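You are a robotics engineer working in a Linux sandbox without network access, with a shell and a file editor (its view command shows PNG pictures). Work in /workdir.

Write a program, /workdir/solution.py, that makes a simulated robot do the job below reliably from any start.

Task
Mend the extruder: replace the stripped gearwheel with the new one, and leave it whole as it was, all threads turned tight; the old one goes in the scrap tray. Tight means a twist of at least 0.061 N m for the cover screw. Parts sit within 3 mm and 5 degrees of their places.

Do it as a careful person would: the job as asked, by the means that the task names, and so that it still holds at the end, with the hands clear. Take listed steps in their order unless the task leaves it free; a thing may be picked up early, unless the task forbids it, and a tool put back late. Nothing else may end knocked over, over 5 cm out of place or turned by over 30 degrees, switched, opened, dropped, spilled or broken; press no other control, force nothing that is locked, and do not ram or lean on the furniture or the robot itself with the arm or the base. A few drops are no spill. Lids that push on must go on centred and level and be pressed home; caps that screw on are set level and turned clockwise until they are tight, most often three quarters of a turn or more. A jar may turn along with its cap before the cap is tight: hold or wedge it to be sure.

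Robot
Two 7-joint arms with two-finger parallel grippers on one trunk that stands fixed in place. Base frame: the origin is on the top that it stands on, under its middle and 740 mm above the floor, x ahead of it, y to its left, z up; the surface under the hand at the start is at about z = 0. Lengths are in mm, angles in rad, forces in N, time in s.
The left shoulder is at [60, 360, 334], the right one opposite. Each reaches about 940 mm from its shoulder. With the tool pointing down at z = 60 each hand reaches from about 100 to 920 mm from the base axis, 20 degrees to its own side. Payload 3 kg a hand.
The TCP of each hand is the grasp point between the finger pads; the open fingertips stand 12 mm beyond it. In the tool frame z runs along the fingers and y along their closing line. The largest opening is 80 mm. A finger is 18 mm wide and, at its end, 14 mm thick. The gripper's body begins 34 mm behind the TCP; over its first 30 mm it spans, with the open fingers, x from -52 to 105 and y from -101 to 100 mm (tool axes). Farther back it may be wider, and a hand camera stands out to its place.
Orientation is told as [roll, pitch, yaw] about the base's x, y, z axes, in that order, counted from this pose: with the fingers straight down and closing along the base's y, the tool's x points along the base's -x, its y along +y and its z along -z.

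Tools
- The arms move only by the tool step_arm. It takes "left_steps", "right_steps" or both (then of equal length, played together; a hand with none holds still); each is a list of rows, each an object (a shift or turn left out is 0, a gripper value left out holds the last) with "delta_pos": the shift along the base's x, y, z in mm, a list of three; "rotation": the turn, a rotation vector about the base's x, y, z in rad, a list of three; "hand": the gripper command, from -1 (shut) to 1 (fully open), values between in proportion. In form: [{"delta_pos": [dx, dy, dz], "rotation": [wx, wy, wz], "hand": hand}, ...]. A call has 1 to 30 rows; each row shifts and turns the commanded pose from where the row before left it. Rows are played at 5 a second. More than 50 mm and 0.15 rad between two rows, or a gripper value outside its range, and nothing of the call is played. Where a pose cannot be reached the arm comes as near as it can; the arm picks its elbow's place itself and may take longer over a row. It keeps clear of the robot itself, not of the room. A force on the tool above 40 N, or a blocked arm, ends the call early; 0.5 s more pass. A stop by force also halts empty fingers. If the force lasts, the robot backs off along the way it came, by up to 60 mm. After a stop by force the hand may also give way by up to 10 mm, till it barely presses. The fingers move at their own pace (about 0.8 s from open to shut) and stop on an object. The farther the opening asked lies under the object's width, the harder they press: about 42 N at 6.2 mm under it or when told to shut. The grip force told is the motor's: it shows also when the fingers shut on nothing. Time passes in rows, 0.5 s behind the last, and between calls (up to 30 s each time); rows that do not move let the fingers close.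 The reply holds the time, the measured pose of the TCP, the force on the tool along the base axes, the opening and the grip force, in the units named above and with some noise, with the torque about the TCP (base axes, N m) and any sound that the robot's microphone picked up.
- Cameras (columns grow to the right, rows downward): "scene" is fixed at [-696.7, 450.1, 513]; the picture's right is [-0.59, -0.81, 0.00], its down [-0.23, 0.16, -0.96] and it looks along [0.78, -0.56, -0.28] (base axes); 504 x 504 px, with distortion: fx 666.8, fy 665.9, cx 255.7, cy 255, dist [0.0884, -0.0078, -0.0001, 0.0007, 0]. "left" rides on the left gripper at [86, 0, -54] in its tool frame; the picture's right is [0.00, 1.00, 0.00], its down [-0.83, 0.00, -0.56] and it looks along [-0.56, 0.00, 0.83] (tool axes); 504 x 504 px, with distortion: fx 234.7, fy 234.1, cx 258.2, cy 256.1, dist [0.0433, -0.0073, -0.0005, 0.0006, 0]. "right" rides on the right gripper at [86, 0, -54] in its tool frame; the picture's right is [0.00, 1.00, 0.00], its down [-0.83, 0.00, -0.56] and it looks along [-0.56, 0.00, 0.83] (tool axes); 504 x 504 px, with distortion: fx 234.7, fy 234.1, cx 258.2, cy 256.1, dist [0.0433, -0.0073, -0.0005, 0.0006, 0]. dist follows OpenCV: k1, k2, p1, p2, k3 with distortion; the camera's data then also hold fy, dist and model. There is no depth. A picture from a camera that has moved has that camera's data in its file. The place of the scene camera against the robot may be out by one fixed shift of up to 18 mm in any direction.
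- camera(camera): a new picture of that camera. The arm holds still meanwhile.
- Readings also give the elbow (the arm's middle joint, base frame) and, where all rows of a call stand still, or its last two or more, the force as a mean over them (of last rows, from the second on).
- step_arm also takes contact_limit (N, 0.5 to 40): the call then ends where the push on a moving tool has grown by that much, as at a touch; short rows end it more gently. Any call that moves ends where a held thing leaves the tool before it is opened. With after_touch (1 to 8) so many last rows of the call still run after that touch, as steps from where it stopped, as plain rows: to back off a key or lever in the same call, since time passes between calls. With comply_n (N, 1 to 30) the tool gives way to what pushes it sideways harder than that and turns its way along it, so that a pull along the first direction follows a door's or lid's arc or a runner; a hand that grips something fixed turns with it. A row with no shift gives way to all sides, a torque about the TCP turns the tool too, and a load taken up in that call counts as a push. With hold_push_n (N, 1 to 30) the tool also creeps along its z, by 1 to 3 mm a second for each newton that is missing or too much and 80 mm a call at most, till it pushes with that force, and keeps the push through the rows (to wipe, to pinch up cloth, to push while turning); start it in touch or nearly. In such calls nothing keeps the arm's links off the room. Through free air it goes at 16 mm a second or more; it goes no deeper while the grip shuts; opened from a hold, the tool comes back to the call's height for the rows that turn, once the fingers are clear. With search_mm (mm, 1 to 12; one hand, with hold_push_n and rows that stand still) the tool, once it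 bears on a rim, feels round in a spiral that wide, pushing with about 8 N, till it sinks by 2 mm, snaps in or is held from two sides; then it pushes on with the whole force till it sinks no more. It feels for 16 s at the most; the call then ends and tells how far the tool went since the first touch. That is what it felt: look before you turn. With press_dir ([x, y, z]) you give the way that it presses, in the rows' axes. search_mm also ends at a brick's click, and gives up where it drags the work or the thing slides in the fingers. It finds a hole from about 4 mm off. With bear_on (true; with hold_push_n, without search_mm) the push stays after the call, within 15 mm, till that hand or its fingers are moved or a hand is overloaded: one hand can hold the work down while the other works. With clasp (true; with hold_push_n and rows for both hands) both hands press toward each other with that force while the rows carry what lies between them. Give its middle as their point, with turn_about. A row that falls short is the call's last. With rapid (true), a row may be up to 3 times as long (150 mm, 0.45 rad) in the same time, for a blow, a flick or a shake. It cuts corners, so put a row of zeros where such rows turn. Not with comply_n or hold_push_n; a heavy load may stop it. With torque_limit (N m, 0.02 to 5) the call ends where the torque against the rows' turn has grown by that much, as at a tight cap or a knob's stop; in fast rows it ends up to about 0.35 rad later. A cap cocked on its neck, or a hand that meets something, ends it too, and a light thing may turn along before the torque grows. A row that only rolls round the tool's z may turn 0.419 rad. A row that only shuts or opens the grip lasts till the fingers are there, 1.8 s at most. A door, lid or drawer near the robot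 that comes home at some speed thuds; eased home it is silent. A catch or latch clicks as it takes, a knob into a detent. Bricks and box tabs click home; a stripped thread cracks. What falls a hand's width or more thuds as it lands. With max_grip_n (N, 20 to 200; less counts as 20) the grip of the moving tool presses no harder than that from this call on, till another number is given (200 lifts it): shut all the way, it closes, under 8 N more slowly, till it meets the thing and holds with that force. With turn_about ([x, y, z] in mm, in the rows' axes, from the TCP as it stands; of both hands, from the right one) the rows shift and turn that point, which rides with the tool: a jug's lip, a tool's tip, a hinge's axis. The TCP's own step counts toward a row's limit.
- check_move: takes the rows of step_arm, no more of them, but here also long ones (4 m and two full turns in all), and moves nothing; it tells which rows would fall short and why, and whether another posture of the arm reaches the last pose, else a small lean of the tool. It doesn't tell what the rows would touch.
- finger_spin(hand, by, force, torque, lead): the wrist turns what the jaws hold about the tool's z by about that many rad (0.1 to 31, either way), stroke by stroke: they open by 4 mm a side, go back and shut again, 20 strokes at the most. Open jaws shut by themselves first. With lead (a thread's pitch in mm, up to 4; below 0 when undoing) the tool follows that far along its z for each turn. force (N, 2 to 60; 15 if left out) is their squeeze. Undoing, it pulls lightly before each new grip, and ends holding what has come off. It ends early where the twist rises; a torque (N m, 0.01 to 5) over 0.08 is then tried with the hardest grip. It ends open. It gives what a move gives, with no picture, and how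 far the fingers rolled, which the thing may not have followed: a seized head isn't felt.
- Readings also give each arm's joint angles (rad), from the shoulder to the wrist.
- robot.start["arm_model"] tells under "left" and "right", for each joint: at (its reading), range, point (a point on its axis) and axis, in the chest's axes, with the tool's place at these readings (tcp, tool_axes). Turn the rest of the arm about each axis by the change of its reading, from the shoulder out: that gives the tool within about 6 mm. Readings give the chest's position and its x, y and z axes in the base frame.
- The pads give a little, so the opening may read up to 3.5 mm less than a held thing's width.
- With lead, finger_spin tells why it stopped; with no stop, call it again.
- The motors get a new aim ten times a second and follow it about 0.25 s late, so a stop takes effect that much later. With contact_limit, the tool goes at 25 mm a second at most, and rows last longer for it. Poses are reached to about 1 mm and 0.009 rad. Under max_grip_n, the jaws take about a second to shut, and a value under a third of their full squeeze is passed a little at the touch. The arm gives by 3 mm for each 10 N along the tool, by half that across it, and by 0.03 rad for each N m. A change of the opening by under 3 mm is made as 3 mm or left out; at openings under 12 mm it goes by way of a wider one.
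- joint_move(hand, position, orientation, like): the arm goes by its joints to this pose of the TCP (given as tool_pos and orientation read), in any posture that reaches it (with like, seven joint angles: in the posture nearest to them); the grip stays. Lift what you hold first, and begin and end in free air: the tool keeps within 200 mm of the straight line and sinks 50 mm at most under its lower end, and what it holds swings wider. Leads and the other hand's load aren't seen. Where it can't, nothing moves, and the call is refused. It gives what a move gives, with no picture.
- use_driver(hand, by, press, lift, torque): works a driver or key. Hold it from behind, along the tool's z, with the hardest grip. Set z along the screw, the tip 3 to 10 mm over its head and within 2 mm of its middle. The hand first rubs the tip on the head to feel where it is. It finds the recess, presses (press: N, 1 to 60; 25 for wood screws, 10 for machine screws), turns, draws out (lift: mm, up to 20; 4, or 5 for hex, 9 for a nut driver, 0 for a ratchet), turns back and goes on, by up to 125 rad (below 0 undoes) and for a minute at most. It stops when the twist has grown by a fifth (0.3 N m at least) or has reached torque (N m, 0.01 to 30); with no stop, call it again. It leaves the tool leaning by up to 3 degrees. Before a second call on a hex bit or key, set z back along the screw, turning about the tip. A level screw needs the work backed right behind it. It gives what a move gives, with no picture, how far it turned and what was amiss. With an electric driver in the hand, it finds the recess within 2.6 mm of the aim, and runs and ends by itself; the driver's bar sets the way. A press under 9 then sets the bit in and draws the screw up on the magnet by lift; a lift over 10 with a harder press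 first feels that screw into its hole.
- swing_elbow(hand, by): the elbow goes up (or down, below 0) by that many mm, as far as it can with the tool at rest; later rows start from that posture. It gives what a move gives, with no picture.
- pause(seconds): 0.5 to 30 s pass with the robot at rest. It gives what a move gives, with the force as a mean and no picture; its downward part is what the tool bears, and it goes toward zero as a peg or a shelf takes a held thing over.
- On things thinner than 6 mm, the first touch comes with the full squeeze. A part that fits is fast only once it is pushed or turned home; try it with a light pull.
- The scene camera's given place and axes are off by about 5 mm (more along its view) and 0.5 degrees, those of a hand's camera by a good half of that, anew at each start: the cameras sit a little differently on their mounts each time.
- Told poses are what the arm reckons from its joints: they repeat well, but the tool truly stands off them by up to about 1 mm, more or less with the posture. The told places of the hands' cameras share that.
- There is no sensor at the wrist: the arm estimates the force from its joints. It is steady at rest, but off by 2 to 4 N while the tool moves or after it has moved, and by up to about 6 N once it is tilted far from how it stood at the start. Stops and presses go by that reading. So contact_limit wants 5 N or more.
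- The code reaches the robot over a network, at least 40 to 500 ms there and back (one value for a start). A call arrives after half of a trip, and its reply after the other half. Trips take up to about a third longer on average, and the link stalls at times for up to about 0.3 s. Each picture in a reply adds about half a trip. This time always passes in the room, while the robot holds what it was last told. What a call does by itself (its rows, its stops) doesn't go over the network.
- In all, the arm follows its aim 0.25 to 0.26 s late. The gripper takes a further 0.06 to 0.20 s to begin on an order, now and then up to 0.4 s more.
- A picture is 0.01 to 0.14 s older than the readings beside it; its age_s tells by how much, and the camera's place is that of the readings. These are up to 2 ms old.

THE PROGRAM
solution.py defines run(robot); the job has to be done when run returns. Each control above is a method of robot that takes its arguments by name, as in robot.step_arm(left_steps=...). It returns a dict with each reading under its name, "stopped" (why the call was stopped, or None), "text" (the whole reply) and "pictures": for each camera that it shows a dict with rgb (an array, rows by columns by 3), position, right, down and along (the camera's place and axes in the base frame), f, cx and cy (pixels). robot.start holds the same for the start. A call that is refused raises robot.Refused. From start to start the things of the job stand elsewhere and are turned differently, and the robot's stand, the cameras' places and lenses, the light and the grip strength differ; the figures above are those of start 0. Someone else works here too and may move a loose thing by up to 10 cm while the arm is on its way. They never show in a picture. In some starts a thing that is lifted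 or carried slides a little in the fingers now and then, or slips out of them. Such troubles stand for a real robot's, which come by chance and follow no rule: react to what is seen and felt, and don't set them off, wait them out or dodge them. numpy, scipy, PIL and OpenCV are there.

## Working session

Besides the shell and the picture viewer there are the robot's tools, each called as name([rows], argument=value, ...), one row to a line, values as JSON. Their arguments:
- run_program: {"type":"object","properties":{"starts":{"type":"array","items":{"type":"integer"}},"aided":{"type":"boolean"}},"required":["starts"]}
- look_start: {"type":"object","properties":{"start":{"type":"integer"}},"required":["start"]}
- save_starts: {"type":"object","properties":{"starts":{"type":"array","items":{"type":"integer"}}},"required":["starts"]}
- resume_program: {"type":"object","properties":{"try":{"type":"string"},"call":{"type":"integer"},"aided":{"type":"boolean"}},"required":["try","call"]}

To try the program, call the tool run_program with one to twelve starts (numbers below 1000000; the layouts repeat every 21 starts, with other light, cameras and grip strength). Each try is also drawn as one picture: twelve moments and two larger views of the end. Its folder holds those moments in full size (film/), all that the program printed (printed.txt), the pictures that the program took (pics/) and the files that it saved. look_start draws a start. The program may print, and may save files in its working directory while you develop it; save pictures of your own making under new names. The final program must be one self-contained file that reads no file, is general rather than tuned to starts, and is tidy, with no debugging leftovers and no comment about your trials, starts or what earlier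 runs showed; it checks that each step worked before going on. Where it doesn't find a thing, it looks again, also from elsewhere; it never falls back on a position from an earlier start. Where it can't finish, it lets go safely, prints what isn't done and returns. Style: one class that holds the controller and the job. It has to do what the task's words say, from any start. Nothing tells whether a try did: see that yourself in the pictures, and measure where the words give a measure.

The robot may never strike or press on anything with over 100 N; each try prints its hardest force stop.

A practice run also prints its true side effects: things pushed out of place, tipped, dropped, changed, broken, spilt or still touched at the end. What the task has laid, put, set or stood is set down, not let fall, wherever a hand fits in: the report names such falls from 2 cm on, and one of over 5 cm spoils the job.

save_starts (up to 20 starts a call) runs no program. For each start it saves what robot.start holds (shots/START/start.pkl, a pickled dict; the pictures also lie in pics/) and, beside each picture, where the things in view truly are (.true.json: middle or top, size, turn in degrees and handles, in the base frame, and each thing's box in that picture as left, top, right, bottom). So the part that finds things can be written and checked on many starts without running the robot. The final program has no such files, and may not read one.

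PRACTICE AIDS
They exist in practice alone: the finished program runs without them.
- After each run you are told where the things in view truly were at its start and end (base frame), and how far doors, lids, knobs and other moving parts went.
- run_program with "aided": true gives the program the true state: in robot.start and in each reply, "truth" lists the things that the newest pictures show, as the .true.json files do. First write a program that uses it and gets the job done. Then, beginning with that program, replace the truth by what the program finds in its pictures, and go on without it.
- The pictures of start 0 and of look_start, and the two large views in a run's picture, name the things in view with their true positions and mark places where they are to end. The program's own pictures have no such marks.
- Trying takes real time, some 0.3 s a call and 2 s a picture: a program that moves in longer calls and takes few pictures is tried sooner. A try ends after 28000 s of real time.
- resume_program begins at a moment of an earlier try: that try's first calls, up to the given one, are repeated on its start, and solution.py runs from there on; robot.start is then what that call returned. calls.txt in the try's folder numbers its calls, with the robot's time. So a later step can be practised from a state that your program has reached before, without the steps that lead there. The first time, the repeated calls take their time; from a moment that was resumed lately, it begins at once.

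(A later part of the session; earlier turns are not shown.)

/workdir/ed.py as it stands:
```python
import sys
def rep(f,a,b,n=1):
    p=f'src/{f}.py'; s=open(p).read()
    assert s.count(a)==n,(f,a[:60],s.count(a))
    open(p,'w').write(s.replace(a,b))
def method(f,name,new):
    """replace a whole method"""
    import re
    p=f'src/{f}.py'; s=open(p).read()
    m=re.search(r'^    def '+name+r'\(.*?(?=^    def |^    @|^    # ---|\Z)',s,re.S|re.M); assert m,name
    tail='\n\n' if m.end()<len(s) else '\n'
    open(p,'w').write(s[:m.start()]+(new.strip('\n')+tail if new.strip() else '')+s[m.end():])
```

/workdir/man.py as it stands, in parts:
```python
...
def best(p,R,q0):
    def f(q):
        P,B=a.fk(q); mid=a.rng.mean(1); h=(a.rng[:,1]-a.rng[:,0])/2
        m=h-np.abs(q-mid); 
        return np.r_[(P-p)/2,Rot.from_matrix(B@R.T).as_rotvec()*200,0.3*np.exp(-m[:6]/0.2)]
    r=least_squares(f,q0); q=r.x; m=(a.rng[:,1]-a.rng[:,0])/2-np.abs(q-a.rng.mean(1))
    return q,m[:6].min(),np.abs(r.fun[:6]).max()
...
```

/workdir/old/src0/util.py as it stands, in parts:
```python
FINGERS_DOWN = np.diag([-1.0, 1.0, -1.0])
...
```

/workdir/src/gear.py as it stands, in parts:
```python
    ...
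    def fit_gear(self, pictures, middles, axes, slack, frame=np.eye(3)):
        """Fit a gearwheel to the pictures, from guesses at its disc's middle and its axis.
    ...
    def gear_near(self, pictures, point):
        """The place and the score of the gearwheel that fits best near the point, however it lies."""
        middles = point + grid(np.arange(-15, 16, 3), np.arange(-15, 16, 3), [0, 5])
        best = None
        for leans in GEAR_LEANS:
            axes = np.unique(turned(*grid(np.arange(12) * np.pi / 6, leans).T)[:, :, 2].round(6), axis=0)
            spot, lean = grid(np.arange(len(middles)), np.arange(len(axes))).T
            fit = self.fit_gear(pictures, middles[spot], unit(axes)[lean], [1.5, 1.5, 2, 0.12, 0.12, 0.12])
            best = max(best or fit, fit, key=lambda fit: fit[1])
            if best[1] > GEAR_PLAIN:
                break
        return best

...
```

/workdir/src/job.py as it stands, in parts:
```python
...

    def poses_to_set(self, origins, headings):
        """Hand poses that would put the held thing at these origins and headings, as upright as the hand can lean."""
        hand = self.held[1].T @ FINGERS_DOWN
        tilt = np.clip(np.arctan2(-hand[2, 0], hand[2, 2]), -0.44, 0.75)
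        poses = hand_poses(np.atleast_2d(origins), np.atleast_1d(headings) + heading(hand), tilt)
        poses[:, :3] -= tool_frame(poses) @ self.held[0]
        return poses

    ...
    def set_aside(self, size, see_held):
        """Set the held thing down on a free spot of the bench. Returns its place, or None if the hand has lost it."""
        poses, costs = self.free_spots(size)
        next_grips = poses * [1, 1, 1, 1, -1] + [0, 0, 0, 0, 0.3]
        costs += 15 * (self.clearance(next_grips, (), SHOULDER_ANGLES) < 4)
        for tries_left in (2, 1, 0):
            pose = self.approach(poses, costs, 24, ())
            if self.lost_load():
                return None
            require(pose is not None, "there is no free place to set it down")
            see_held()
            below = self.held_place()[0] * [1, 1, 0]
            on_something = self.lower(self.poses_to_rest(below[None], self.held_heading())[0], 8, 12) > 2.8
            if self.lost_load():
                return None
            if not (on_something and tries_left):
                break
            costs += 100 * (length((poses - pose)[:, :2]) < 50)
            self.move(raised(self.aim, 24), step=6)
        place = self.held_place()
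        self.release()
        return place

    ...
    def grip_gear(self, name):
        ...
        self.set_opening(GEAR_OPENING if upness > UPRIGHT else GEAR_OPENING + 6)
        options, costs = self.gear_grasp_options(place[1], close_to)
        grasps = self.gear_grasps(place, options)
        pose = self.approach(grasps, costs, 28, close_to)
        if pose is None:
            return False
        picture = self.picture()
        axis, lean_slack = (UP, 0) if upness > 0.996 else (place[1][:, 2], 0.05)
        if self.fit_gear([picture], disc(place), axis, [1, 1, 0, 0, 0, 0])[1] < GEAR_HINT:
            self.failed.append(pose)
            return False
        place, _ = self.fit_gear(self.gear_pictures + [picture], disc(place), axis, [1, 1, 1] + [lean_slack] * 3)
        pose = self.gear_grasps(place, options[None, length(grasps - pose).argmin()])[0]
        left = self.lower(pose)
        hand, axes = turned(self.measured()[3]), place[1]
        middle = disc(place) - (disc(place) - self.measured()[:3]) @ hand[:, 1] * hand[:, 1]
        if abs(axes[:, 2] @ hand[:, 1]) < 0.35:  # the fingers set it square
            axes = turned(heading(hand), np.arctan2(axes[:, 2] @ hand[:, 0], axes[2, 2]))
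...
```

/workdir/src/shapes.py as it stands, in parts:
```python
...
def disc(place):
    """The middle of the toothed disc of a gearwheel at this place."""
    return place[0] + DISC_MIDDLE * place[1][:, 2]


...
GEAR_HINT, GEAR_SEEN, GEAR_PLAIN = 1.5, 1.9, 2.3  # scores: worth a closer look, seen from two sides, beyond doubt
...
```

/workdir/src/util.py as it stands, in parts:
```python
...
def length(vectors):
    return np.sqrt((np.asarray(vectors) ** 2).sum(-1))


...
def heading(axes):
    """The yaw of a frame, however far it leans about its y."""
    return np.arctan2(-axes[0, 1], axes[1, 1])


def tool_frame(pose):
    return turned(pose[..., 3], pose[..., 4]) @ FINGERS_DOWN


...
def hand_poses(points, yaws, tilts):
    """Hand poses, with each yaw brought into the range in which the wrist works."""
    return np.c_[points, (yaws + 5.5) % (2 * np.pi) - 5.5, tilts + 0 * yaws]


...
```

```bash
cd /workdir && cat src/plan.py && cat src/head.py | sed -n 1,40p && cat off.py && cat src/init.py
```

```text
    # ------------------------------------------------------------------ keeping clear

    @staticmethod
    def arm_balls(poses):
        """Balls round the hand and wrist at each pose, how much reach and turn is left, and how bent the wrist is."""
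        frames = tool_frame(poses)
        along = frames[:, :, 2]
        span = poses[:, :3] - 207 * along - LEFT_SHOULDER
        elbow = 0.44 * span + np.sqrt(np.maximum(326 ** 2 - (0.44 * (length(span) - 80)) ** 2, 3600))[:, None] * UP
        bend = elbow - span - ((elbow - span) * along).sum(1)[:, None] * along
        inward = unit(bend)
        wrist = LEFT_SHOULDER + span + 88 * inward
        across = 32 * np.cross(along, inward)
        balls = np.concatenate([HAND_BALLS[:, :3] @ frames.transpose(0, 2, 1) + poses[:, None, :3],
                                (wrist + across)[:, None], (wrist - across)[:, None]], 1)
        roll = np.arctan2((inward * frames[:, :, 1]).sum(1), (inward * frames[:, :, 0]).sum(1))
        upright_roll = poses[:, 3] - np.arctan2(span[:, 1], span[:, 0])
        roll = upright_roll + wrap(roll - upright_roll)
        spare = np.minimum(718 - length(wrist - LEFT_SHOULDER), 100 * np.minimum(1.9 - roll, roll + 3.6))
        return balls, np.r_[HAND_BALLS[:, 3], 61, 61], spare, length(bend)

    def robot_clearance(self, poses, shoulders=None):
        """For each pose, the gap from the arm to the rest of the robot and to its own limits."""
        balls, radii, gap, _ = self.arm_balls(poses)
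        top = RIGHT_BASE + 334 * UP
        lobes = [turned(angle)[:, 1] for angle in shoulders or self.state["right_joint angles"][:1]]
        shoulder = [(segment_distance(balls, top + 62 * lobe, top - 79 * lobe) - 70 - radii).min(1) for lobe in lobes]
        posts = [(segment_distance(balls, foot, foot + height * UP) - radius - radii).min(1)
                 for foot, height, radius in ((RIGHT_BASE, 107, 101), (RIGHT_BASE, 334, 60), (0 * UP, 900, 45))]
        refusals = [length((poses - pose) * POSE_SCALE) - 10 for pose in self.refused]
        return np.min([gap, np.max(shoulder, 0), *posts, *refusals], 0)

    def clearance(self, poses, close_to=None, shoulders=None):
        """For each pose, the least gap round the arm, up to 30 mm.

        With close_to, the hand is at its work: what it holds does not count, and the fingers may come
        as close as they like to the bench and to the obstacles named.
        """
        poses = np.atleast_2d(poses)
        fingers = self.finger_points + [0, self.opening / 2, 0]
        load = self.load if close_to is None else NO_POINTS
        points = np.vstack([self.body_points, fingers, fingers * [1, -1, 1], load])
        points = np.float32(points @ tool_frame(poses).transpose(0, 2, 1) + poses[:, None, :3])
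        body = points[:, :len(self.body_points)]
        gap = np.min([self.robot_clearance(poses, shoulders), body[..., 2].min(1) - 4,
                      points[..., 2].min(1) + (0 if close_to is None else 30)], 0).clip(max=30)
        balls, radii, *_ = self.arm_balls(poses)
        for name, (centre, axes, half, rounding) in self.obstacles.items():
            gaps = box_distance((balls - centre) @ axes, half) - rounding - radii
            gap = np.minimum(gap, gaps[:, WRIST_BALLS:].min(1))
            near = (gaps.min(1) < gap + 60) & (gap > -5)
            local = ((body if name in (close_to or ()) else points)[near] - np.float32(centre)) @ np.float32(axes)
            gap[near] = np.minimum(gap[near], box_distance(local, np.float32(half)).min(1) - rounding)
        return gap

    def gaps(self, points, names):
        """How far each point is from the nearest of these obstacles."""
        boxes = [box for name, box in self.obstacles.items() if name in names]
        gaps = [box_distance((points - centre) @ axes, half) - rounding for centre, axes, half, rounding in boxes]
        return np.min(gaps, 0) if gaps else np.full(points.shape[:-1], np.inf)

    def route(self, goal):
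        """Corners of a clear way from the hand to the goal, or None."""
        ends = np.array([self.aim, goal])
        at_ends = self.clearance(ends)

        def clear(start, end):
            poses = between(start, end, 7)
            wanted = np.minimum(0.8 * at_ends, at_ends) - 0.5 + 0.06 * length((poses[:, None] - ends) * POSE_SCALE)
            wanted = wanted.min(1).clip(max=14)
            return all((self.clearance(poses[i::4]) >= wanted[i::4]).all() for i in range(min(4, len(poses))))

        if clear(*ends):
            return [goal]
        for height in ends[:, 2].max() + np.r_[0:32:8, 32:200:25]:
            path = [self.aim, *(np.r_[end[:2], height, end[3:]] for end in ends), goal]
            if all(clear(a, b) for a, b in zip(path, path[1:])):
                return path[1:]
        path = self.winding_route(ends, clear)
        if path is None:
            return None
        corners, at = [], 0
        while at < len(path) - 1:
            at = next(i for i in range(len(path) - 1, at, -1) if i == at + 1 or clear(path[at], path[i]))
            corners.append(path[at])
        return corners

    def winding_route(self, ends, clear):
        """Grow two trees of clear moves from the ends till they meet. Returns the poses on that way, or None."""
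        def nearest(tree, pose):
            return min(tree, key=lambda branch: length((branch[-1] - pose) * POSE_SCALE))

        low, high = [0, -520, 60, -5.0, ends[:, 4].min() - 0.3], [420, 50, 380, 0.5, ends[:, 4].max() + 0.3]
        trees = [[[end]] for end in ends]  # a branch lists its poses from the root
        for attempt in range(1200):
            tree, other = trees[attempt % 2], trees[1 - attempt % 2]
            target = self.random.uniform(low, high)
            if attempt % 8 < 4:
                tip = tree[self.random.integers(len(tree))][-1]
                target = raised(tip, 15) + self.random.normal(0, 15, 5) / POSE_SCALE
            branch = nearest(tree, target)
            target = between(branch[-1], target, 60)[0]
            if clear(branch[-1], target):
                tree.append(branch + [target])
                twin = nearest(other, target)
                if clear(target, twin[-1]):
                    return (tree[-1] + twin[::-1])[::-1 if attempt % 2 else 1]
        return None

    def paced(self, corners):
        """Poses for the rows along a way: short rows where there is little room, and a rest at the end."""
        poses = []
        for start, end in zip([self.aim, *corners], corners):
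            fine = between(start, end, 3)
            longest = min(13, int(0.145 * len(fine) / max(length((end - start)[3:]), 1e-6)))
            strides = np.clip(self.clearance(fine) / 2, 2, longest).astype(int)
            at = -1
            while at < len(fine) - 1:
                at = min(at + strides[at + 1:at + 1 + longest].min(), len(fine) - 1)
                poses.append(fine[at])
        return poses + poses[-1:]

    def first_refused(self, poses):
        """The index of the first of these poses, taken in turn, that the arm would not get to, or None."""
        report = self.robot.check_move(left_steps=self.rows(poses)[0]).get("left hand would fall short")
        row = re.search(r"row (\d+)", report or "")
        return int(row.group(1)) - 1 if row else None

    def travel(self, goal, then=()):
        """Go to the goal round all obstacles, provided that the arm could go on through the poses in then."""
        self.turn_right_shoulder(np.array([goal, *then]))
        for _ in range(4):
            corners = self.route(goal) if self.clearance(goal)[0] > 0 else None
            if corners is None:
                return False
            path = np.array([self.aim, *corners, *then])
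            spacing = max(35, length(np.diff(path, axis=0) * POSE_SCALE).sum() / max(30 - len(path), 1))
            legs = [between(a, b, spacing) for a, b in zip(path, path[1:])]
            checked = np.vstack(legs)[:30]
            refused = self.first_refused(checked)
            if refused is not None:
                self.refused.append(checked[refused])
                if refused >= sum(len(leg) for leg in legs[:len(corners)]) - 1:
                    return False
                continue
            why = self.play(self.paced(corners))
            if why is None:
                self.settle()
                return True
            if self.lost_load():
                return False
            self.refused.append(between(self.aim, goal, 25)[0])
        return False

    def turn_right_shoulder(self, poses):
        """Turn the right arm's wide shoulder out of the way of the left arm at these poses."""
        def room(shoulders=None):
            return self.robot_clearance(poses, shoulders).clip(-5, 12).mean()

        best = max(SHOULDER_ANGLES, key=lambda angle: room([angle]))
        if room([best]) > room() + 0.7:
            if self.robot_clearance(self.aim[None], [best])[0] < 15 or not self.park_right_arm(best):
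                corners = self.route(np.r_[OPEN_AIR, self.aim[3:]])
                if corners and self.play(self.paced(corners)) is None:
                    self.park_right_arm(best)

    def approach(self, poses, costs, rise=0.0, close_to=None, later=None):
        """Go to rise mm above the best of these poses that there is room for. Returns that pose, or None.

        later holds, for each pose, one at the extruder that the hand will have to take afterwards.
        """
        gaps = self.clearance(poses, close_to, SHOULDER_ANGLES)
        for height in (0, rise) if later is not None else ():
            gaps = np.minimum(gaps, self.clearance(raised(later, height), ON_COVER, SHOULDER_ANGLES))
        for height, near in ((rise / 2, close_to), (rise, None)) if rise else ():
            fit = gaps > 1.5
            gaps[fit] = np.minimum(gaps[fit], self.clearance(raised(poses[fit], height), near, SHOULDER_ANGLES))
        scores = np.where(gaps > 1.5, 6 * np.log(gaps.clip(1, 16)) - costs, -np.inf)
        scores -= (230 - self.arm_balls(poses)[3]).clip(0) / 12  # behind a straight wrist the forearm may swing wide
        for pose in self.failed:
            scores -= 8 * (length((poses - pose) * POSE_SCALE) < 50)
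        for _ in range(8):
            best = poses[scores.argmax()]
            if scores.max() == -np.inf or self.lost_load():
                break
            then = [best] if rise else []
            if later is not None and length((later[scores.argmax()] - best) * POSE_SCALE) < 70:
                then.append(later[scores.argmax()])
            if self.travel(raised(best, rise), then):
                return best
            scores[length((poses - best) * POSE_SCALE) < 25] = -np.inf
            scores += 0.12 * self.robot_clearance(poses, SHOULDER_ANGLES).clip(max=30)
        return None
"""Mend the extruder: swap its stripped gearwheel for the new one.

The left hand does the work and its camera does the looking; the right arm is parked aside.
The two cover screws are turned with the fingers and stay in the cover while it is off.

Lengths are in mm and angles in rad. A hand pose is (x, y, z, yaw, tilt): the fingers close
along a level line, and tilt is the lean about that line. A thing's place is (origin, axes).
"""
import contextlib
import re
from collections import namedtuple

import cv2
import numpy as np
from scipy.spatial.transform import Rotation

UP = np.array([0.0, 0.0, 1.0])
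NO_POINTS = np.zeros((0, 3))
FINGERS_DOWN = np.diag([-1.0, 1.0, -1.0])
POSE_SCALE = np.array([1, 1, 1, 130, 200])  # about how far the hand's parts go for a unit of each

# The robot. Boxes are x, y and z ranges in the tool frame; a finger's y counts from its pad.
LEFT_SHOULDER = np.array([60.0, 360.0, 334.0])
RIGHT_BASE = np.array([60.0, -360.0, 0.0])
CAMERA_PLACE, CAMERA_AXIS = np.array([86.0, 0.0, -54.0]), np.array([-0.56, 0.0, 0.83])
HAND_BOXES = [(-25, 25, -102, 102, -70, -34), (-31, 31, -104, 104, -115, -70), (-53, -28, -18, 18, -81, -42),
              (72, 108, -17, 17, -82, -45), (28, 72, -6, 6, -95, -62)]
FINGER_BOXES = [(-9, 9, 0, 14, -4, 12), (-11, 11, 6, 22, -18, -4), (-12, 12, 10, 27, -34, -18)]
# Balls (x, y, z, radius) by which the arms keep apart; those from WRIST_BALLS on are the wrist.
HAND_BALLS = np.array([(0, y, z, 20) for y in (-82, -41, 41, 82) for z in (-57, -92)]
                      + [(93, 0, -65, 15), (7, 0, -57, 58), (4, 46, -125, 44), (0, 0, -140, 48),
                         (0, 0, -185, 48), (0, 0, -234, 48)], float)
WRIST_BALLS = 10
OPEN_AIR = np.array([270.0, -60.0, 260.0])
SHOULDER_ANGLES = [0.4, 0.0, 0.8, -0.4, 1.2]
# offline harness: builds the class from src/ and loads saved pictures
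import pickle,glob,time,os,sys
PARTS=[n for n in 'head util shapes init motion plan vision survey gear job tail'.split() if os.path.exists(f'src/{n}.py')]
exec(''.join(open(f'src/{n}.py').read() for n in PARTS))
np.set_printoptions(suppress=True,precision=2,linewidth=170)
class FakeRobot:
    def __init__(s,st): s.start=st
def new():
    st=pickle.load(open('shots/0/start.pkl','rb')); return ExtruderRepair(FakeRobot(st))
def load(x,f):
    p,d=pickle.load(open(f,'rb')); p=dict(p)
    p['axes']=np.array([p['right'],p['down'],p['along']])
    p['hand']=(np.array(d['left_tool_pos']),Rotation.from_euler('xyz',d['left_orientation']).as_matrix()@FINGERS_DOWN)
    p['width']=d['left_gripper_width']; p['truth']=d.get('truth',[]); p['file']=f
    x.develop(p); return p
def true(p,name):
    T=[t for t in p['truth'] if t['name']==name]; return T[0] if T else None
def overlay(x,p,pts,s=3,half=90,gain=1.4,mask=True,centre=None):
    uv=x.project(p,pts); c=np.round(uv.mean(0) if centre is None else x.project(p,centre)).astype(int); o=np.clip(c-half,0,504-2*half)
    im=p['rgb'][o[1]:o[1]+2*half,o[0]:o[0]+2*half,::-1]
    im=cv2.convertScaleAbs(cv2.resize(im,None,fx=s,fy=s,interpolation=cv2.INTER_CUBIC),alpha=gain)
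    if mask:
        m=cv2.resize(p['clear'][o[1]:o[1]+2*half,o[0]:o[0]+2*half],None,fx=s,fy=s)<0.5; im[m,0]=np.minimum(im[m,0].astype(int)+50,255)
    for u,v in (uv-o+0.5)*s-0.5: cv2.circle(im,(int(u*16),int(v*16)),10,(255,0,255),-1,cv2.LINE_AA,4)
    cv2.putText(im,p['file'][5:-4],(2,12),0,0.4,(0,255,255)); return im
def sheet(ims,cols,name='tmp/m.png'):
    ims=list(ims)
    while len(ims)%cols: ims.append(0*ims[0])
    cv2.imwrite(name,np.vstack([np.hstack(ims[i:i+cols]) for i in range(0,len(ims),cols)]))
def pts_of(edges,place): return edges[:,:3]@place[1].T+place[0]
def ld(f,x=None):
    x=x or new(); p,d=pickle.load(open(f,'rb')); x.mount=d['mount']; x.mount_slack=np.zeros(6); x.balance=d['balance']; x.load=d['load']
    return x,load(x,f),d
import json
def raw(x,run,n,width=80):
    j=json.load(open(f'runs/{run}/pics/{n:03d}_left.json')); p={k:(np.array(v) if isinstance(v,list) else v) for k,v in j.items()}
    p['rgb']=cv2.imread(f'runs/{run}/pics/{n:03d}_left.png')[...,::-1].copy(); p['axes']=np.array([p['right'],p['down'],p['along']])
    C=np.array([[0,1,0],[-0.83,0,-0.5576],[-0.5576,0,0.83]]); F=p['axes'].T@C
    p['hand']=(p['position']-F@CAMERA_PLACE,F); p['width']=width; p['file']=f'runs/{run}/{n}....'; x.develop(p); return p
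def mapimg(m,s=2,x0=0,x1=440,y0=-560,y1=160):
    i0,i1,j0,j1=(x0+80)//2,(x1+80)//2,(y0+720)//2,(y1+720)//2
    return cv2.resize(np.uint8(np.clip(m[i0:i1,j0:j1],0,255))[::-1,::-1],None,fx=s,fy=s,interpolation=cv2.INTER_NEAREST)
def mappt(p,s=2,x1=440,y1=160): return int((y1-p[1])/2*s),int((x1-p[0])/2*s)


class ExtruderRepair:
    def __init__(self, robot):
        self.robot = robot
        self.state = robot.start
        self.random = np.random.default_rng(0)
        self.aim = np.zeros(5)
        self.aim, self.aim_frame = self.measured(), self.measured_frame()
        self.opening = self.last_opening = 80.0
        self.load = NO_POINTS  # points on what the hand holds, in the tool frame
        self.obstacles = {}  # name: (centre, axes, half sizes, rounding)
        self.refused = []  # hand poses that the arm would not take
        self.failed = []  # hand poses at which a grip came to nothing
        self.body_points = np.vstack([box_surface(box, 12) for box in HAND_BOXES])
        self.finger_points = np.vstack([box_surface(box, 9) for box in FINGER_BOXES])
        self.balance = None  # gains that take the colour cast out of the pictures
        self.mount = np.zeros(6)  # the camera's shift and turn from where it is told to be
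        self.mount_slack = MOUNT_SLACK
        self.held = None  # the place of what the hand holds, in the tool frame
        self.held_width = 0.0
        self.held_points = NO_POINTS
        self.overviews = self.first_overviews = self.gear_pictures = []
        self.gears = {}  # name: the place where it was last
        self.gripped = self.first_sight = None  # how a gearwheel sat and showed as the fingers shut on it
        self.across = 1  # the cover's axis along which the fingers closed to take it off
        self.lifts = np.zeros(2)  # how far each screw stands above its seat
        self.extruder = self.home = self.tray = self.cover = None
```

```bash
cd /workdir && cat v.sh; cat x6.py; grep -n "see_gear\|gear_near" runs/052_start134/printed.txt | cut -c1-220 | head -60
```

```text
#!/bin/bash
# v.sh run from-pattern [to-pattern] : compact log view
sed -n "/$2/,${3:+/$3/}${3:-\$}p" runs/$1/log.txt 2>/dev/null | head -0
if [ -z "$3" ]; then sed -n "/$2/,\$p" runs/$1/log.txt; else sed -n "/$2/,/$3/p" runs/$1/log.txt; fi | grep -v -E "^ +File|\^\^|~~~|try: |^ *approach  = \[|around |raise Runtime|Traceback" | sed -e 's/\[0.0,0.0,\(-\?[0-9.]*\)\]/\1/g; s/^ *//; s/ call [0-9]*//; s/  */ /g; s/-0\.0\b/0/g; s/\b0\.0\b/0/g' | cut -c1-${W:-170}
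# harness: the real job, with each load dropped once on its way; no tightening
class Drop(Dev):
    todo={}
    def play(self,poses,**o):
        fs=[f.function for f in inspect.stack()[1:14]]
        key=next((k for k in self.todo if k in fs),None)
        if key and self.held is not None and not self.lost_load() and fs[0]=='travel' and 'approach' in fs and len(poses)>3:
            k=max(1,int(self.todo.pop(key)*len(poses)))
            if super().play(poses[:k]): return 'stopped'
            self.call('step_arm',left_steps=[{'hand':(self.width+7)/40-1},{},{}]); self.call('step_arm',left_steps=[{'hand':-1}])
            log('DROP',key,'from',self.aim,self.width)
            return 'slipped'
        return super().play(poses,**o)
    def tighten_screws(self): self.see_screws()
    def put_back_extruder(self): pass
def run(robot):
    x=Drop(Spy(robot)); rs=np.random.default_rng(int(abs(robot.start['left_tool_pos'][1])*10+robot.start['left_gripper_width']*10))
    x.todo={k:rs.uniform(0.15,0.95) for k in ('take_off_cover','put_in_tray','insert_gear','put_on_cover')}; log('DROPS',x.todo)
    try: x.run()
    except Exception: log(traceback.format_exc())
    log('END',x.robot.n,x.robot.t)
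```

```bash
cd /workdir && ls runs/052_start134 | head; grep -n "gear_near\|see_gear\|DROP\|truth\|TRUE" runs/052_start134/log.txt | sed -e 's/  */ /g' | cut -c1-230 | tail -70; cat dev.py | head -80
```

```text
calls.txt
film
film.png
log.txt
p001_survey.pkl
p002_survey.pkl
p003_survey.pkl
p004_find_extruder.pkl
p005_find_extruder.pkl
p006_find_extruder.pkl
1:DROPS {'take_off_cover': 0.6811414149602055, 'put_in_tray': 0.8323480365389345, 'insert_gear': 0.942110763906687, 'put_on_cover': 0.6291761777769249}
72:DROP take_off_cover from [ 155.56 -167.04 111.79 -0.2 0.01] 0.0
128:DROP put_in_tray from [249.08 -69.71 105.15 -4.04 0. ] 0.0


import builtins, pickle, traceback, time, inspect
_LOG=open('log.txt','w')
np.set_printoptions(suppress=True,precision=2,linewidth=200)
def log(*a): builtins.print(*a,file=_LOG,flush=True)
print=log
SHORT={'gearwheel':'new','extruder body':'body','extruder cover':'cov','cover screw':'scr','stripped gearwheel':'old','scrap tray':'tray','red hex driver':'drv'}
def fmt(v):
    if isinstance(v,tuple) and len(v)==2 and getattr(v[1],'shape',0)==(3,3):
        e=np.degrees(Rotation.from_matrix(v[1]).as_euler('xyz')); return f'<{np.round(v[0],1).tolist()} {np.round(e,1).tolist()}>'.replace(', ',',')
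    if isinstance(v,(tuple,list)): return '('+' '.join(fmt(u) for u in v[:8])+')'
    if isinstance(v,dict): return f"pic{v.get('n','')}"
    if isinstance(v,np.ndarray): return str(np.round(v,2).tolist()).replace(', ',',') if v.size<13 else f'a{v.shape}'
    if isinstance(v,float): return f'{v:.2f}'
    return str(v)[:60]
class Spy:
    def __init__(s,robot): s._r=robot; s.start=robot.start; s.Refused=robot.Refused; s.n=0; s.truth=[]; s.t=0
    def __getattr__(s,name):
        def f(**k):
            s.n+=1
            rep=getattr(s._r,name)(**k)
            s.truth=rep.get('truth') or s.truth; s.t=rep.get('t',s.t)
            odd={a:b for a,b in rep.items() if b and not a.startswith(('left_','right_','chest','left joints','right joints')) and a not in('t','text','pictures','truth','arm_model','taken','stops so far','head pan, tilt') and not (name=='check_move' and 'short' not in a)}
            odd={a:b for a,b in odd.items() if not a.startswith('stopped in')}
            if odd: log(f'    ! call {s.n} t={s.t} {name}',str(odd).replace('the force on the tool changed by as much as was asked','touch').replace("; the commanded pose now lies on the row's line, as far along as the tool got",'')[:200],*([rep['left_tool_pos'],rep['left_contact_force']] if 'left_tool_pos' in rep else []))
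            if name=='joint_move': log(f'    joint_move t={s.t}',rep['right_joint angles'][:3])
            return rep
        return f
class Dev(ExtruderRepair):
    depth=0; pics=0; seen={}
    def picture(self):
        p=super().picture(); self.pics+=1; p['n']=self.pics
        tag=[f.function for f in inspect.stack()[1:9] if f.function not in('w','<listcomp>','look_at','picture','<genexpr>')][0]
        T=self.robot.truth; out=[]
        for t in T:
            if t['name'] in SHORT:
                k=SHORT[t['name']]; d=f"{[int(v) for v in t['centre']]}y{t['yaw']:.0f}t{t['tilt']}".replace(' ','')
                if k=="scr": k+=str(sum(u["name"]==t["name"] and (u["centre"][0]+2*u["centre"][1]<t["centre"][0]+2*t["centre"][1]) for u in T))
                if self.seen.get(k)!=d: out.append(k[:3]+d)
                self.seen[k]=d
        log('  '*self.depth+f'pic{self.pics} call {self.robot.n} t={self.robot.t} {fmt(self.measured())} w={self.width}',*out)
        d={k:v for k,v in self.state.items() if k not in('pictures','text')}; d.update(truth=T,mount=self.mount,held=self.held,load=self.load,extruder=self.extruder,balance=self.balance,yaw=self.measured()[3])
        pickle.dump(({k:v for k,v in p.items() if k not in('image','clear','past load')},d),open(f'p{self.pics:03d}_{tag}.pkl','wb'))
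        p['truth']=T
        return p
    def play(self,poses,**o):
        r=super().play(poses,**o); d=self.distances_to(self.aim[None])[0]
        if d>6 or r=='the hand fell short': log('  SHORT',round(d,1),str(r)[:40],fmt(self.aim),fmt(self.measured()),self.state['text'][:0 if r!='the hand fell short' else 900].replace(chr(10),' '))
        return r
    def grip(self,opening):
        if opening and 4<self.width<10: _LOG.write(f"[{self.width} {self.state['left_torque'][2]}]")
        return super().grip(opening)
def trace(name,args=True,enter=False):
    f=getattr(Dev,name)
    def w(self,*a,**k):
        if enter: log('  '*self.depth+f'> {name} call {self.robot.n} t={self.robot.t}',fmt(a) if args and a else '')
        self.depth+=1; t0=time.process_time()
        try: r=f(self,*a,**k)
        finally: self.depth-=1
        dt=time.process_time()-t0
        if not enter or r is not None: log('  '*self.depth+name,fmt(a) if args and not enter else '','=',fmt(r),f'cpu {dt:.0f}' if dt>3 else '')
        return r
    setattr(Dev,name,w)
for n in 'approach search fit hold gear_spots fit_gear brownness screw_lifts sight_held_gear'.split(): trace(n,False)
for n in 'lower see_held_cover load_weight see_held_gear'.split(): trace(n)
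for n in 'find_cover pick_up_cover seat_cover see_cover withdraw find_extruder take_off_cover scrap_old_gear fit_new_gear put_on_cover tighten_screws turn_screw grip_cover lift_off_cover survey shift_extruder grip_gear insert_gear feel_home find_gear set_aside put_in_tray'.split():
    if hasattr(Dev,n): trace(n,n in('turn_screw','find_gear','shift_extruder'),True)
_ns=Dev.note_surroundings
def quiet(self):
    global log
    l=log; log=lambda *a:None
    try: _ns(self)
    finally: log=l
    log('  '*self.depth+'around',*[k[:3]+fmt(v[0][:2]) for k,v in self.obstacles.items() if k in('red driver','leaflet','tray')])
Dev.note_surroundings=quiet
def run(robot):
    x=Dev(Spy(robot))
    try: x.run()
    except Exception: log(traceback.format_exc())
```

```bash
cd /workdir && sed -n '/fit_new_gear/,$p' runs/052_start134/log.txt | grep -E "pic|fit_gear|grip_gear|hold|insert|set_aside|feel" | sed -e 's/  */ /g; s/ call [0-9]*//' | cut -c1-190 | sed -n 20,110p
```

```text
 pic43 t=390.8 [322.6,-336.9,68.5,-2.4,0.0] w=37.1
 fit_gear = (<[333.0,-323.7,0.8] [-0.0,13.3,-79.7]> 1.51) 
 fit_gear = (<[329.7,-318.5,-0.8] [0.0,33.5,-81.6]> 1.48) 
 fit_gear = (<[339.3,-330.8,19.6] [180.0,62.1,-8.5]> 2.24) 
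 fit_gear = (<[315.8,-324.2,10.7] [0.0,82.3,-22.9]> 1.55) 
 pic44 t=400.1 [317.2,-347.8,65.6,-2.19,0.2] w=37.1
 pic45 t=401.8 [321.9,-336.7,69.0,-2.39,-0.0] w=37.1
 fit_gear = (<[333.6,-323.6,0.6] [0.0,13.6,-85.9]> 1.45) 
 fit_gear = (<[329.3,-318.2,-0.3] [0.0,34.6,-79.7]> 1.39) cpu 3
 fit_gear = (<[339.3,-330.8,19.6] [180.0,61.6,-8.5]> 2.27) 
 fit_gear = (<[320.1,-328.2,9.5] [-0.0,62.8,-5.5]> 1.97) cpu 5
 > grip_gear t=401.8 
 pic46 t=421.8 [327.8,-329.6,50.4,0.01,-0.2] w=43.0
 fit_gear = (<[337.4,-330.8,19.6] [180.0,61.6,-8.5]> 2.16) 
 fit_gear = (<[339.1,-331.0,19.3] [180.0,60.6,-9.3]> 2.19) 
 hold = True 
 pic47 t=427.4 [328.1,-329.6,21.9,0.01,-0.2] w=24.7
 fit_gear = (<[336.9,-329.9,21.6] [180.0,48.9,0.9]> 1.68) 
 grip_gear = True cpu 4
 > set_aside t=430.6 
 pic48 t=437.0 [121.8,-50.0,43.2,0.01,0.75] w=24.7 new[111,-49,39]y-114t67
 fit_gear = (<[126.7,-50.1,33.7] [0.0,77.0,-179.4]> 1.57) 
 set_aside = <[126.6,-50.9,8.7] [1.0,-65.6,-0.5]> 
 pic49 t=448.1 [280.7,-222.1,102.0,-0.6,0.4] w=42.7 new[99,-41,11]y-101t120
 pic50 t=451.0 [150.9,-73.8,55.2,-0.6,0.6] w=42.7
 pic51 t=452.5 [143.1,-69.4,62.3,-0.6,0.4] w=42.7
 fit_gear = (<[105.3,-38.6,8.8] [0.0,20.2,-89.5]> 1.66) 
 fit_gear = (<[94.8,-39.3,9.1] [0.0,61.3,-15.5]> 2.09) 
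 fit_gear = (<[113.3,-44.3,18.6] [180.0,61.6,-15.9]> 2.49) 
 > grip_gear t=452.5 
 pic52 t=459.8 [108.1,-43.3,47.9,-0.27,0.6] w=42.7
 fit_gear = (<[113.5,-44.4,18.6] [180.0,61.6,-15.9]> 2.53) 
 fit_gear = (<[113.3,-44.3,19.2] [180.0,61.3,-15.3]> 2.52) 
 hold = True 
 pic53 t=465.2 [108.8,-43.2,20.5,-0.27,0.6] w=24.3 new[99,-40,11]y-100t120
 fit_gear = (<[114.2,-44.4,17.9] [180.0,58.6,-15.5]> 2.52) 
 grip_gear = True 
 > set_aside t=468.4 
 pic54 t=471.9 [114.2,-49.6,43.4,0.0,0.75] w=24.3 new[103,-50,35]y-86t111
 fit_gear = (<[118.9,-49.4,40.0] [180.0,69.1,0.4]> 2.85) 
 set_aside = <[119.4,-50.4,17.9] [-179.4,-70.1,179.7]> 
 pic55 t=483.4 [280.6,-222.0,101.1,-0.6,0.4] w=43.4 new[100,-50,11]y-85t120
 pic56 t=486.5 [143.6,-74.0,56.5,-0.59,0.6] w=43.4
 pic57 t=488.0 [135.4,-68.8,63.7,-0.6,0.4] w=43.4
 fit_gear = (<[104.8,-53.1,5.1] [-0.0,11.0,55.2]> 1.37) 
 fit_gear = (<[105.6,-43.5,4.8] [0.0,27.6,-81.1]> 1.66) 
 fit_gear = (<[114.3,-49.8,19.6] [180.0,61.7,-0.3]> 2.55) 
 > grip_gear t=488.0 
 pic58 t=495.4 [108.8,-49.4,48.8,-0.0,0.5] w=43.4
 fit_gear = (<[113.9,-50.0,19.6] [180.0,61.7,-0.3]> 2.60) 
 fit_gear = (<[114.2,-49.9,19.2] [180.0,60.8,0.1]> 2.57) 
 hold = True 
 pic59 t=500.9 [108.4,-50.0,21.0,-0.0,0.5] w=24.3
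 fit_gear = (<[115.1,-49.8,17.5] [180.0,58.7,-0.3]> 2.60) 
 grip_gear = True 
 > set_aside t=504.0 
 pic60 t=507.1 [120.5,-49.6,43.4,0.01,0.75] w=24.3 new[109,-50,36]y-87t106
 fit_gear = (<[125.9,-49.2,38.1] [180.0,75.1,0.3]> 2.71) 
 set_aside = <[125.9,-49.3,16.6] [179.2,-75.0,-178.9]> 
 pic61 t=518.6 [281.1,-221.7,101.5,-0.59,0.4] w=43.4 new[105,-52,11]y-84t120
 pic62 t=521.6 [149.7,-72.5,56.3,-0.6,0.6] w=43.4
 pic63 t=523.0 [141.6,-67.8,62.9,-0.6,0.4] w=43.4
 fit_gear = (<[109.3,-49.0,7.7] [0.0,21.1,-72.2]> 1.70) 
 fit_gear = (<[101.2,-51.2,11.0] [0.0,56.7,-5.9]> 1.93) 
 fit_gear = (<[119.2,-53.5,19.8] [180.0,61.2,-8.7]> 2.52) 
 > grip_gear t=523.0 
 pic64 t=530.8 [113.2,-52.3,49.6,-0.15,0.5] w=43.4
 fit_gear = (<[119.4,-53.7,19.8] [180.0,61.2,-8.7]> 2.48) 
 fit_gear = (<[119.2,-53.5,20.2] [180.0,60.7,-8.1]> 2.50) 
 hold = True 
 pic65 t=535.5 [113.5,-52.5,21.5,-0.15,0.5] w=24.3 new[105,-51,11]y-84t120
 fit_gear = (<[120.5,-53.7,16.5] [180.0,59.9,-8.7]> 2.69) 
 grip_gear = True 
 > set_aside t=538.6 
 pic66 t=542.2 [120.5,-50.1,42.6,-0.0,0.75] w=24.3 new[110,-50,34]y-82t106
 fit_gear = (<[126.0,-50.0,36.9] [180.0,74.7,-0.2]> 2.79) 
 set_aside = <[125.7,-50.5,17.6] [-179.8,-74.7,179.6]> 
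 pic67 t=553.5 [281.2,-222.2,101.3,-0.59,0.4] w=43.4 new[105,-50,11]y-75t120
 pic68 t=556.6 [149.3,-74.3,57.0,-0.59,0.6] w=43.4
 pic69 t=558.0 [141.3,-68.6,63.8,-0.59,0.41] w=43.4
 fit_gear = (<[111.8,-47.6,9.6] [0.0,13.8,-98.6]> 1.52) 
 fit_gear = (<[99.9,-50.2,12.5] [0.0,62.4,-0.3]> 2.34) 
 > grip_gear t=558.0 
 pic70 t=564.3 [115.2,-50.0,51.2,-0.0,0.8] w=43.4
 fit_gear = (<[100.0,-50.0,12.5] [0.0,62.4,-0.3]> 2.33) 
 fit_gear = (<[99.9,-50.2,12.2] [0.0,62.6,0.2]> 2.34) 
 hold = True 
 pic71 t=569.1 [115.6,-49.8,22.9,-0.0,0.8] w=24.1
 fit_gear = (<[100.5,-49.8,9.3] [-0.0,61.2,-0.1]> 2.11) 
 grip_gear = True 
 > set_aside t=572.2 
```

```bash
cd /workdir && cat e54.py; grep -n "GEAR_LEANS\|UPRIGHT =\|def overtilt" -A2 src/shapes.py src/util.py | cut -c1-170
```

```text
exec(open('off.py').read())
def scene(run,n0):
    x=new(); L=lambda n: ld(glob.glob(f'runs/{run}/p{n:03d}_*.pkl')[0],x)
    x.overviews=[L(n)[1] for n in range(n0,n0+3)]; x.note_surroundings(); _,p,d=L(n0+2); x.note_extruder(d['extruder']); x.state=d
    x.aim=np.r_[d['left_tool_pos'],d['yaw'],d['left_orientation'][1]]
    c=[true(p,'extruder cover') for p in x.overviews if true(p,'extruder cover')][0]; x.note_cover((np.r_[c['centre'][:2],16],turned(np.radians(c['yaw']))))
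    return x
if __name__=='__main__':
  ims=[]
  for run,n0 in (('052_start134',28),('052_start137',27)):
    x=scene(run,n0); x.opening=43; x.load=NO_POINTS
    S=grid(np.arange(30,400,12),np.arange(-450,20,12),[0]); S=S[(x.gaps(S,x.obstacles)>30)&(length(S[:,:2]-LEFT_SHOULDER[:2])>390)]
    S=S[on_map(x.bare_bench(x.overviews),S[:,None])[:,0]>20]
    Y=np.arange(-5.4,0.8,np.pi/8); ok={}
    for t in (0.75,0.6,0.2,-0.3,-0.44):
        P=np.array([[*s[:2],20,y,t] for s in S for y in Y]); ok[t]=((x.clearance(P,(),SHOULDER_ANGLES)>3)&(x.clearance(raised(P,28),None,SHOULDER_ANGLES)>3)&(x.arm_balls(P)[3]>170)).reshape(len(S),len(Y))
    print(run,len(S),{t:int(o.sum()) for t,o in ok.items()},'both .75/-.44',(ok[0.75]&ok[-0.44]).sum(),'.75/opp .75',(ok[0.75]&np.roll(ok[0.75],8,1)).sum(),'.2/-.44',(ok[0.2]&ok[-0.44]).sum(),'.2/.75',(ok[0.2]&ok[0.75]).sum(),'-.44/opp',(ok[-0.44]&np.roll(ok[-0.44],8,1)).sum())
    for k,b in (('both',ok[0.75]&ok[-0.44]),('opp',ok[0.75]&np.roll(ok[0.75],8,1)),('neg',ok[-0.44])):
        i,j=np.nonzero(b); print(k,[(int(S[a,0]),int(S[a,1]),round(Y[c],1)) for a,c in list(zip(i,j))[::max(1,len(i)//12)]].__repr__().replace('np.float64',''))
src/shapes.py:134:UPRIGHT = 0.97  # the least cosine of its lean at which a gearwheel stands
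src/shapes.py:135:GEAR_LEANS = [[0], [0.61], [2.09], [1.3, np.pi / 2, np.pi]]  # standing, tipped, head down, and on its rim or propped
src/shapes.py-136-GEAR_HINT, GEAR_SEEN, GEAR_PLAIN = 1.5, 1.9, 2.3  # scores: worth a closer look, seen from two sides, beyond doubt
src/shapes.py-137-
--
src/util.py:96:def overtilt(tilt):
src/util.py-97-    """What speaks against a grip that will call for this tilt of the hand later."""
src/util.py-98-    return 25 * (np.abs(tilt - 0.15) - 0.45).clip(0)
```

```bash
cd /workdir && cp -r src old/src_052 && cat > ed55.py <<'E'
from ed import *
rep('gear', "            if best[1] > GEAR_PLAIN:\n", "            if best[1] > GEAR_PLAIN and np.abs(np.arccos(best[0][1][2, 2]) - leans).min() < 0.2:\n")
rep('job', """        if self.fit_gear([picture], disc(place), axis, [1, 1, 0, 0, 0, 0])[1] < GEAR_HINT:
""", """        first_try = all(length((pose - other)[:3]) > 25 for other in self.failed)
        if first_try and self.fit_gear([picture], disc(place), axis, [1, 1, 0, 0, 0, 0])[1] < GEAR_HINT:
""")
method('job','poses_to_set','''    def upright_tilt(self):
        """The tilt of the hand at which the held thing would be upright."""
        hand = self.held[1].T @ FINGERS_DOWN
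        return np.arctan2(-hand[2, 0], hand[2, 2])

    def poses_to_set(self, origins, headings):
        """Hand poses that would put the held thing at these origins and headings, as upright as the hand can lean.

        A gearwheel that would only fall back on its head is laid that way, to be taken anew.
        """
        tilt = self.upright_tilt()
        if abs(tilt - np.clip(tilt, *TILTS)) > TIPPING:
            tilt -= np.sign(tilt) * HEAD_DOWN
        yaws = np.atleast_1d(headings) + heading(self.held[1].T @ FINGERS_DOWN)
        poses = hand_poses(np.atleast_2d(origins), yaws, np.clip(tilt, *TILTS))
        poses[:, :3] -= tool_frame(poses) @ self.held[0]
        return poses
''')
rep('job', """        next_grips = poses * [1, 1, 1, 1, -1] + [0, 0, 0, 0, 0.3]
""", """        next_grips = hand_poses(poses[:, :3], poses[:, 3], sum(TILTS) - np.clip(self.upright_tilt(), *TILTS))
""")
rep('shapes', """GEAR_LEANS = [[0], [0.61], [2.09], [1.3, np.pi / 2, np.pi]]  # standing, tipped, head down, and on its rim or propped
""", """TIPPED, TIPPING, HEAD_DOWN = 0.61, 1.0, 2.09  # leans: on stub and rim, beyond which it falls over, on shaft and rim
GEAR_LEANS = [[0], [TIPPED], [HEAD_DOWN], [1.3, np.pi / 2, np.pi]]  # the last ones are on its rim or propped
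""")
rep('head', "SHOULDER_ANGLES = [", "TILTS = (-0.44, 0.75)  # how far the hand can lean either way just above the bench\nSHOULDER_ANGLES = [")
E
python3 ed55.py; sed -n 60,103p src/util.py; grep -n "def hand_poses" -A5 src/*.py; awk 'length>120' src/*.py; grep -n "def heading" -A5 src/util.py
```

```text
    """The image's values at a two-dimensional array of pixel places; zero outside it."""
    return cv2.remap(image, np.clip(pixels, -9, 2000).astype(np.float32), None, cv2.INTER_LINEAR)


def blurred(image, sigma):
    return cv2.GaussianBlur(np.float32(image), (0, 0), sigma)


def tint(image, colour):
    """How strongly each pixel leans to the colour, whatever its brightness."""
    image = blurred(image, 0.8)
    return image @ np.float32(colour) / (image.mean(2) + 10)


def colourfulness(image, sigma):
    return np.ptp(blurred(image, sigma), axis=2) / (image.mean(2) + 15)


def log_shade(image):
    return np.log(image.mean(2) + 15)


def mean_where(maps, shown):
    return (maps * shown).sum(0) / np.maximum(shown.sum(0), 1)


def hand_poses(points, yaws, tilts):
    """Hand poses, with each yaw brought into the range in which the wrist works."""
    return np.c_[points, (yaws + 5.5) % (2 * np.pi) - 5.5, tilts + 0 * yaws]


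def finger_depth(tilt):
    """How far the fingers' lowest corner lies under the TCP."""
    return 12 * np.cos(tilt) + 9 * np.abs(np.sin(tilt))


def overtilt(tilt):
    """What speaks against a grip that will call for this tilt of the hand later."""
    return 25 * (np.abs(tilt - 0.15) - 0.45).clip(0)


def require(condition, trouble):
    if not condition:
        raise RuntimeError(trouble)
src/util.py:86:def hand_poses(points, yaws, tilts):
src/util.py-87-    """Hand poses, with each yaw brought into the range in which the wrist works."""
src/util.py-88-    return np.c_[points, (yaws + 5.5) % (2 * np.pi) - 5.5, tilts + 0 * yaws]
src/util.py-89-
src/util.py-90-
src/util.py-91-def finger_depth(tilt):
25:def heading(axes):
26-    """The yaw of a frame, however far it leans about its y."""
27-    return np.arctan2(-axes[0, 1], axes[1, 1])
28-
29-
30-def tool_frame(pose):
```

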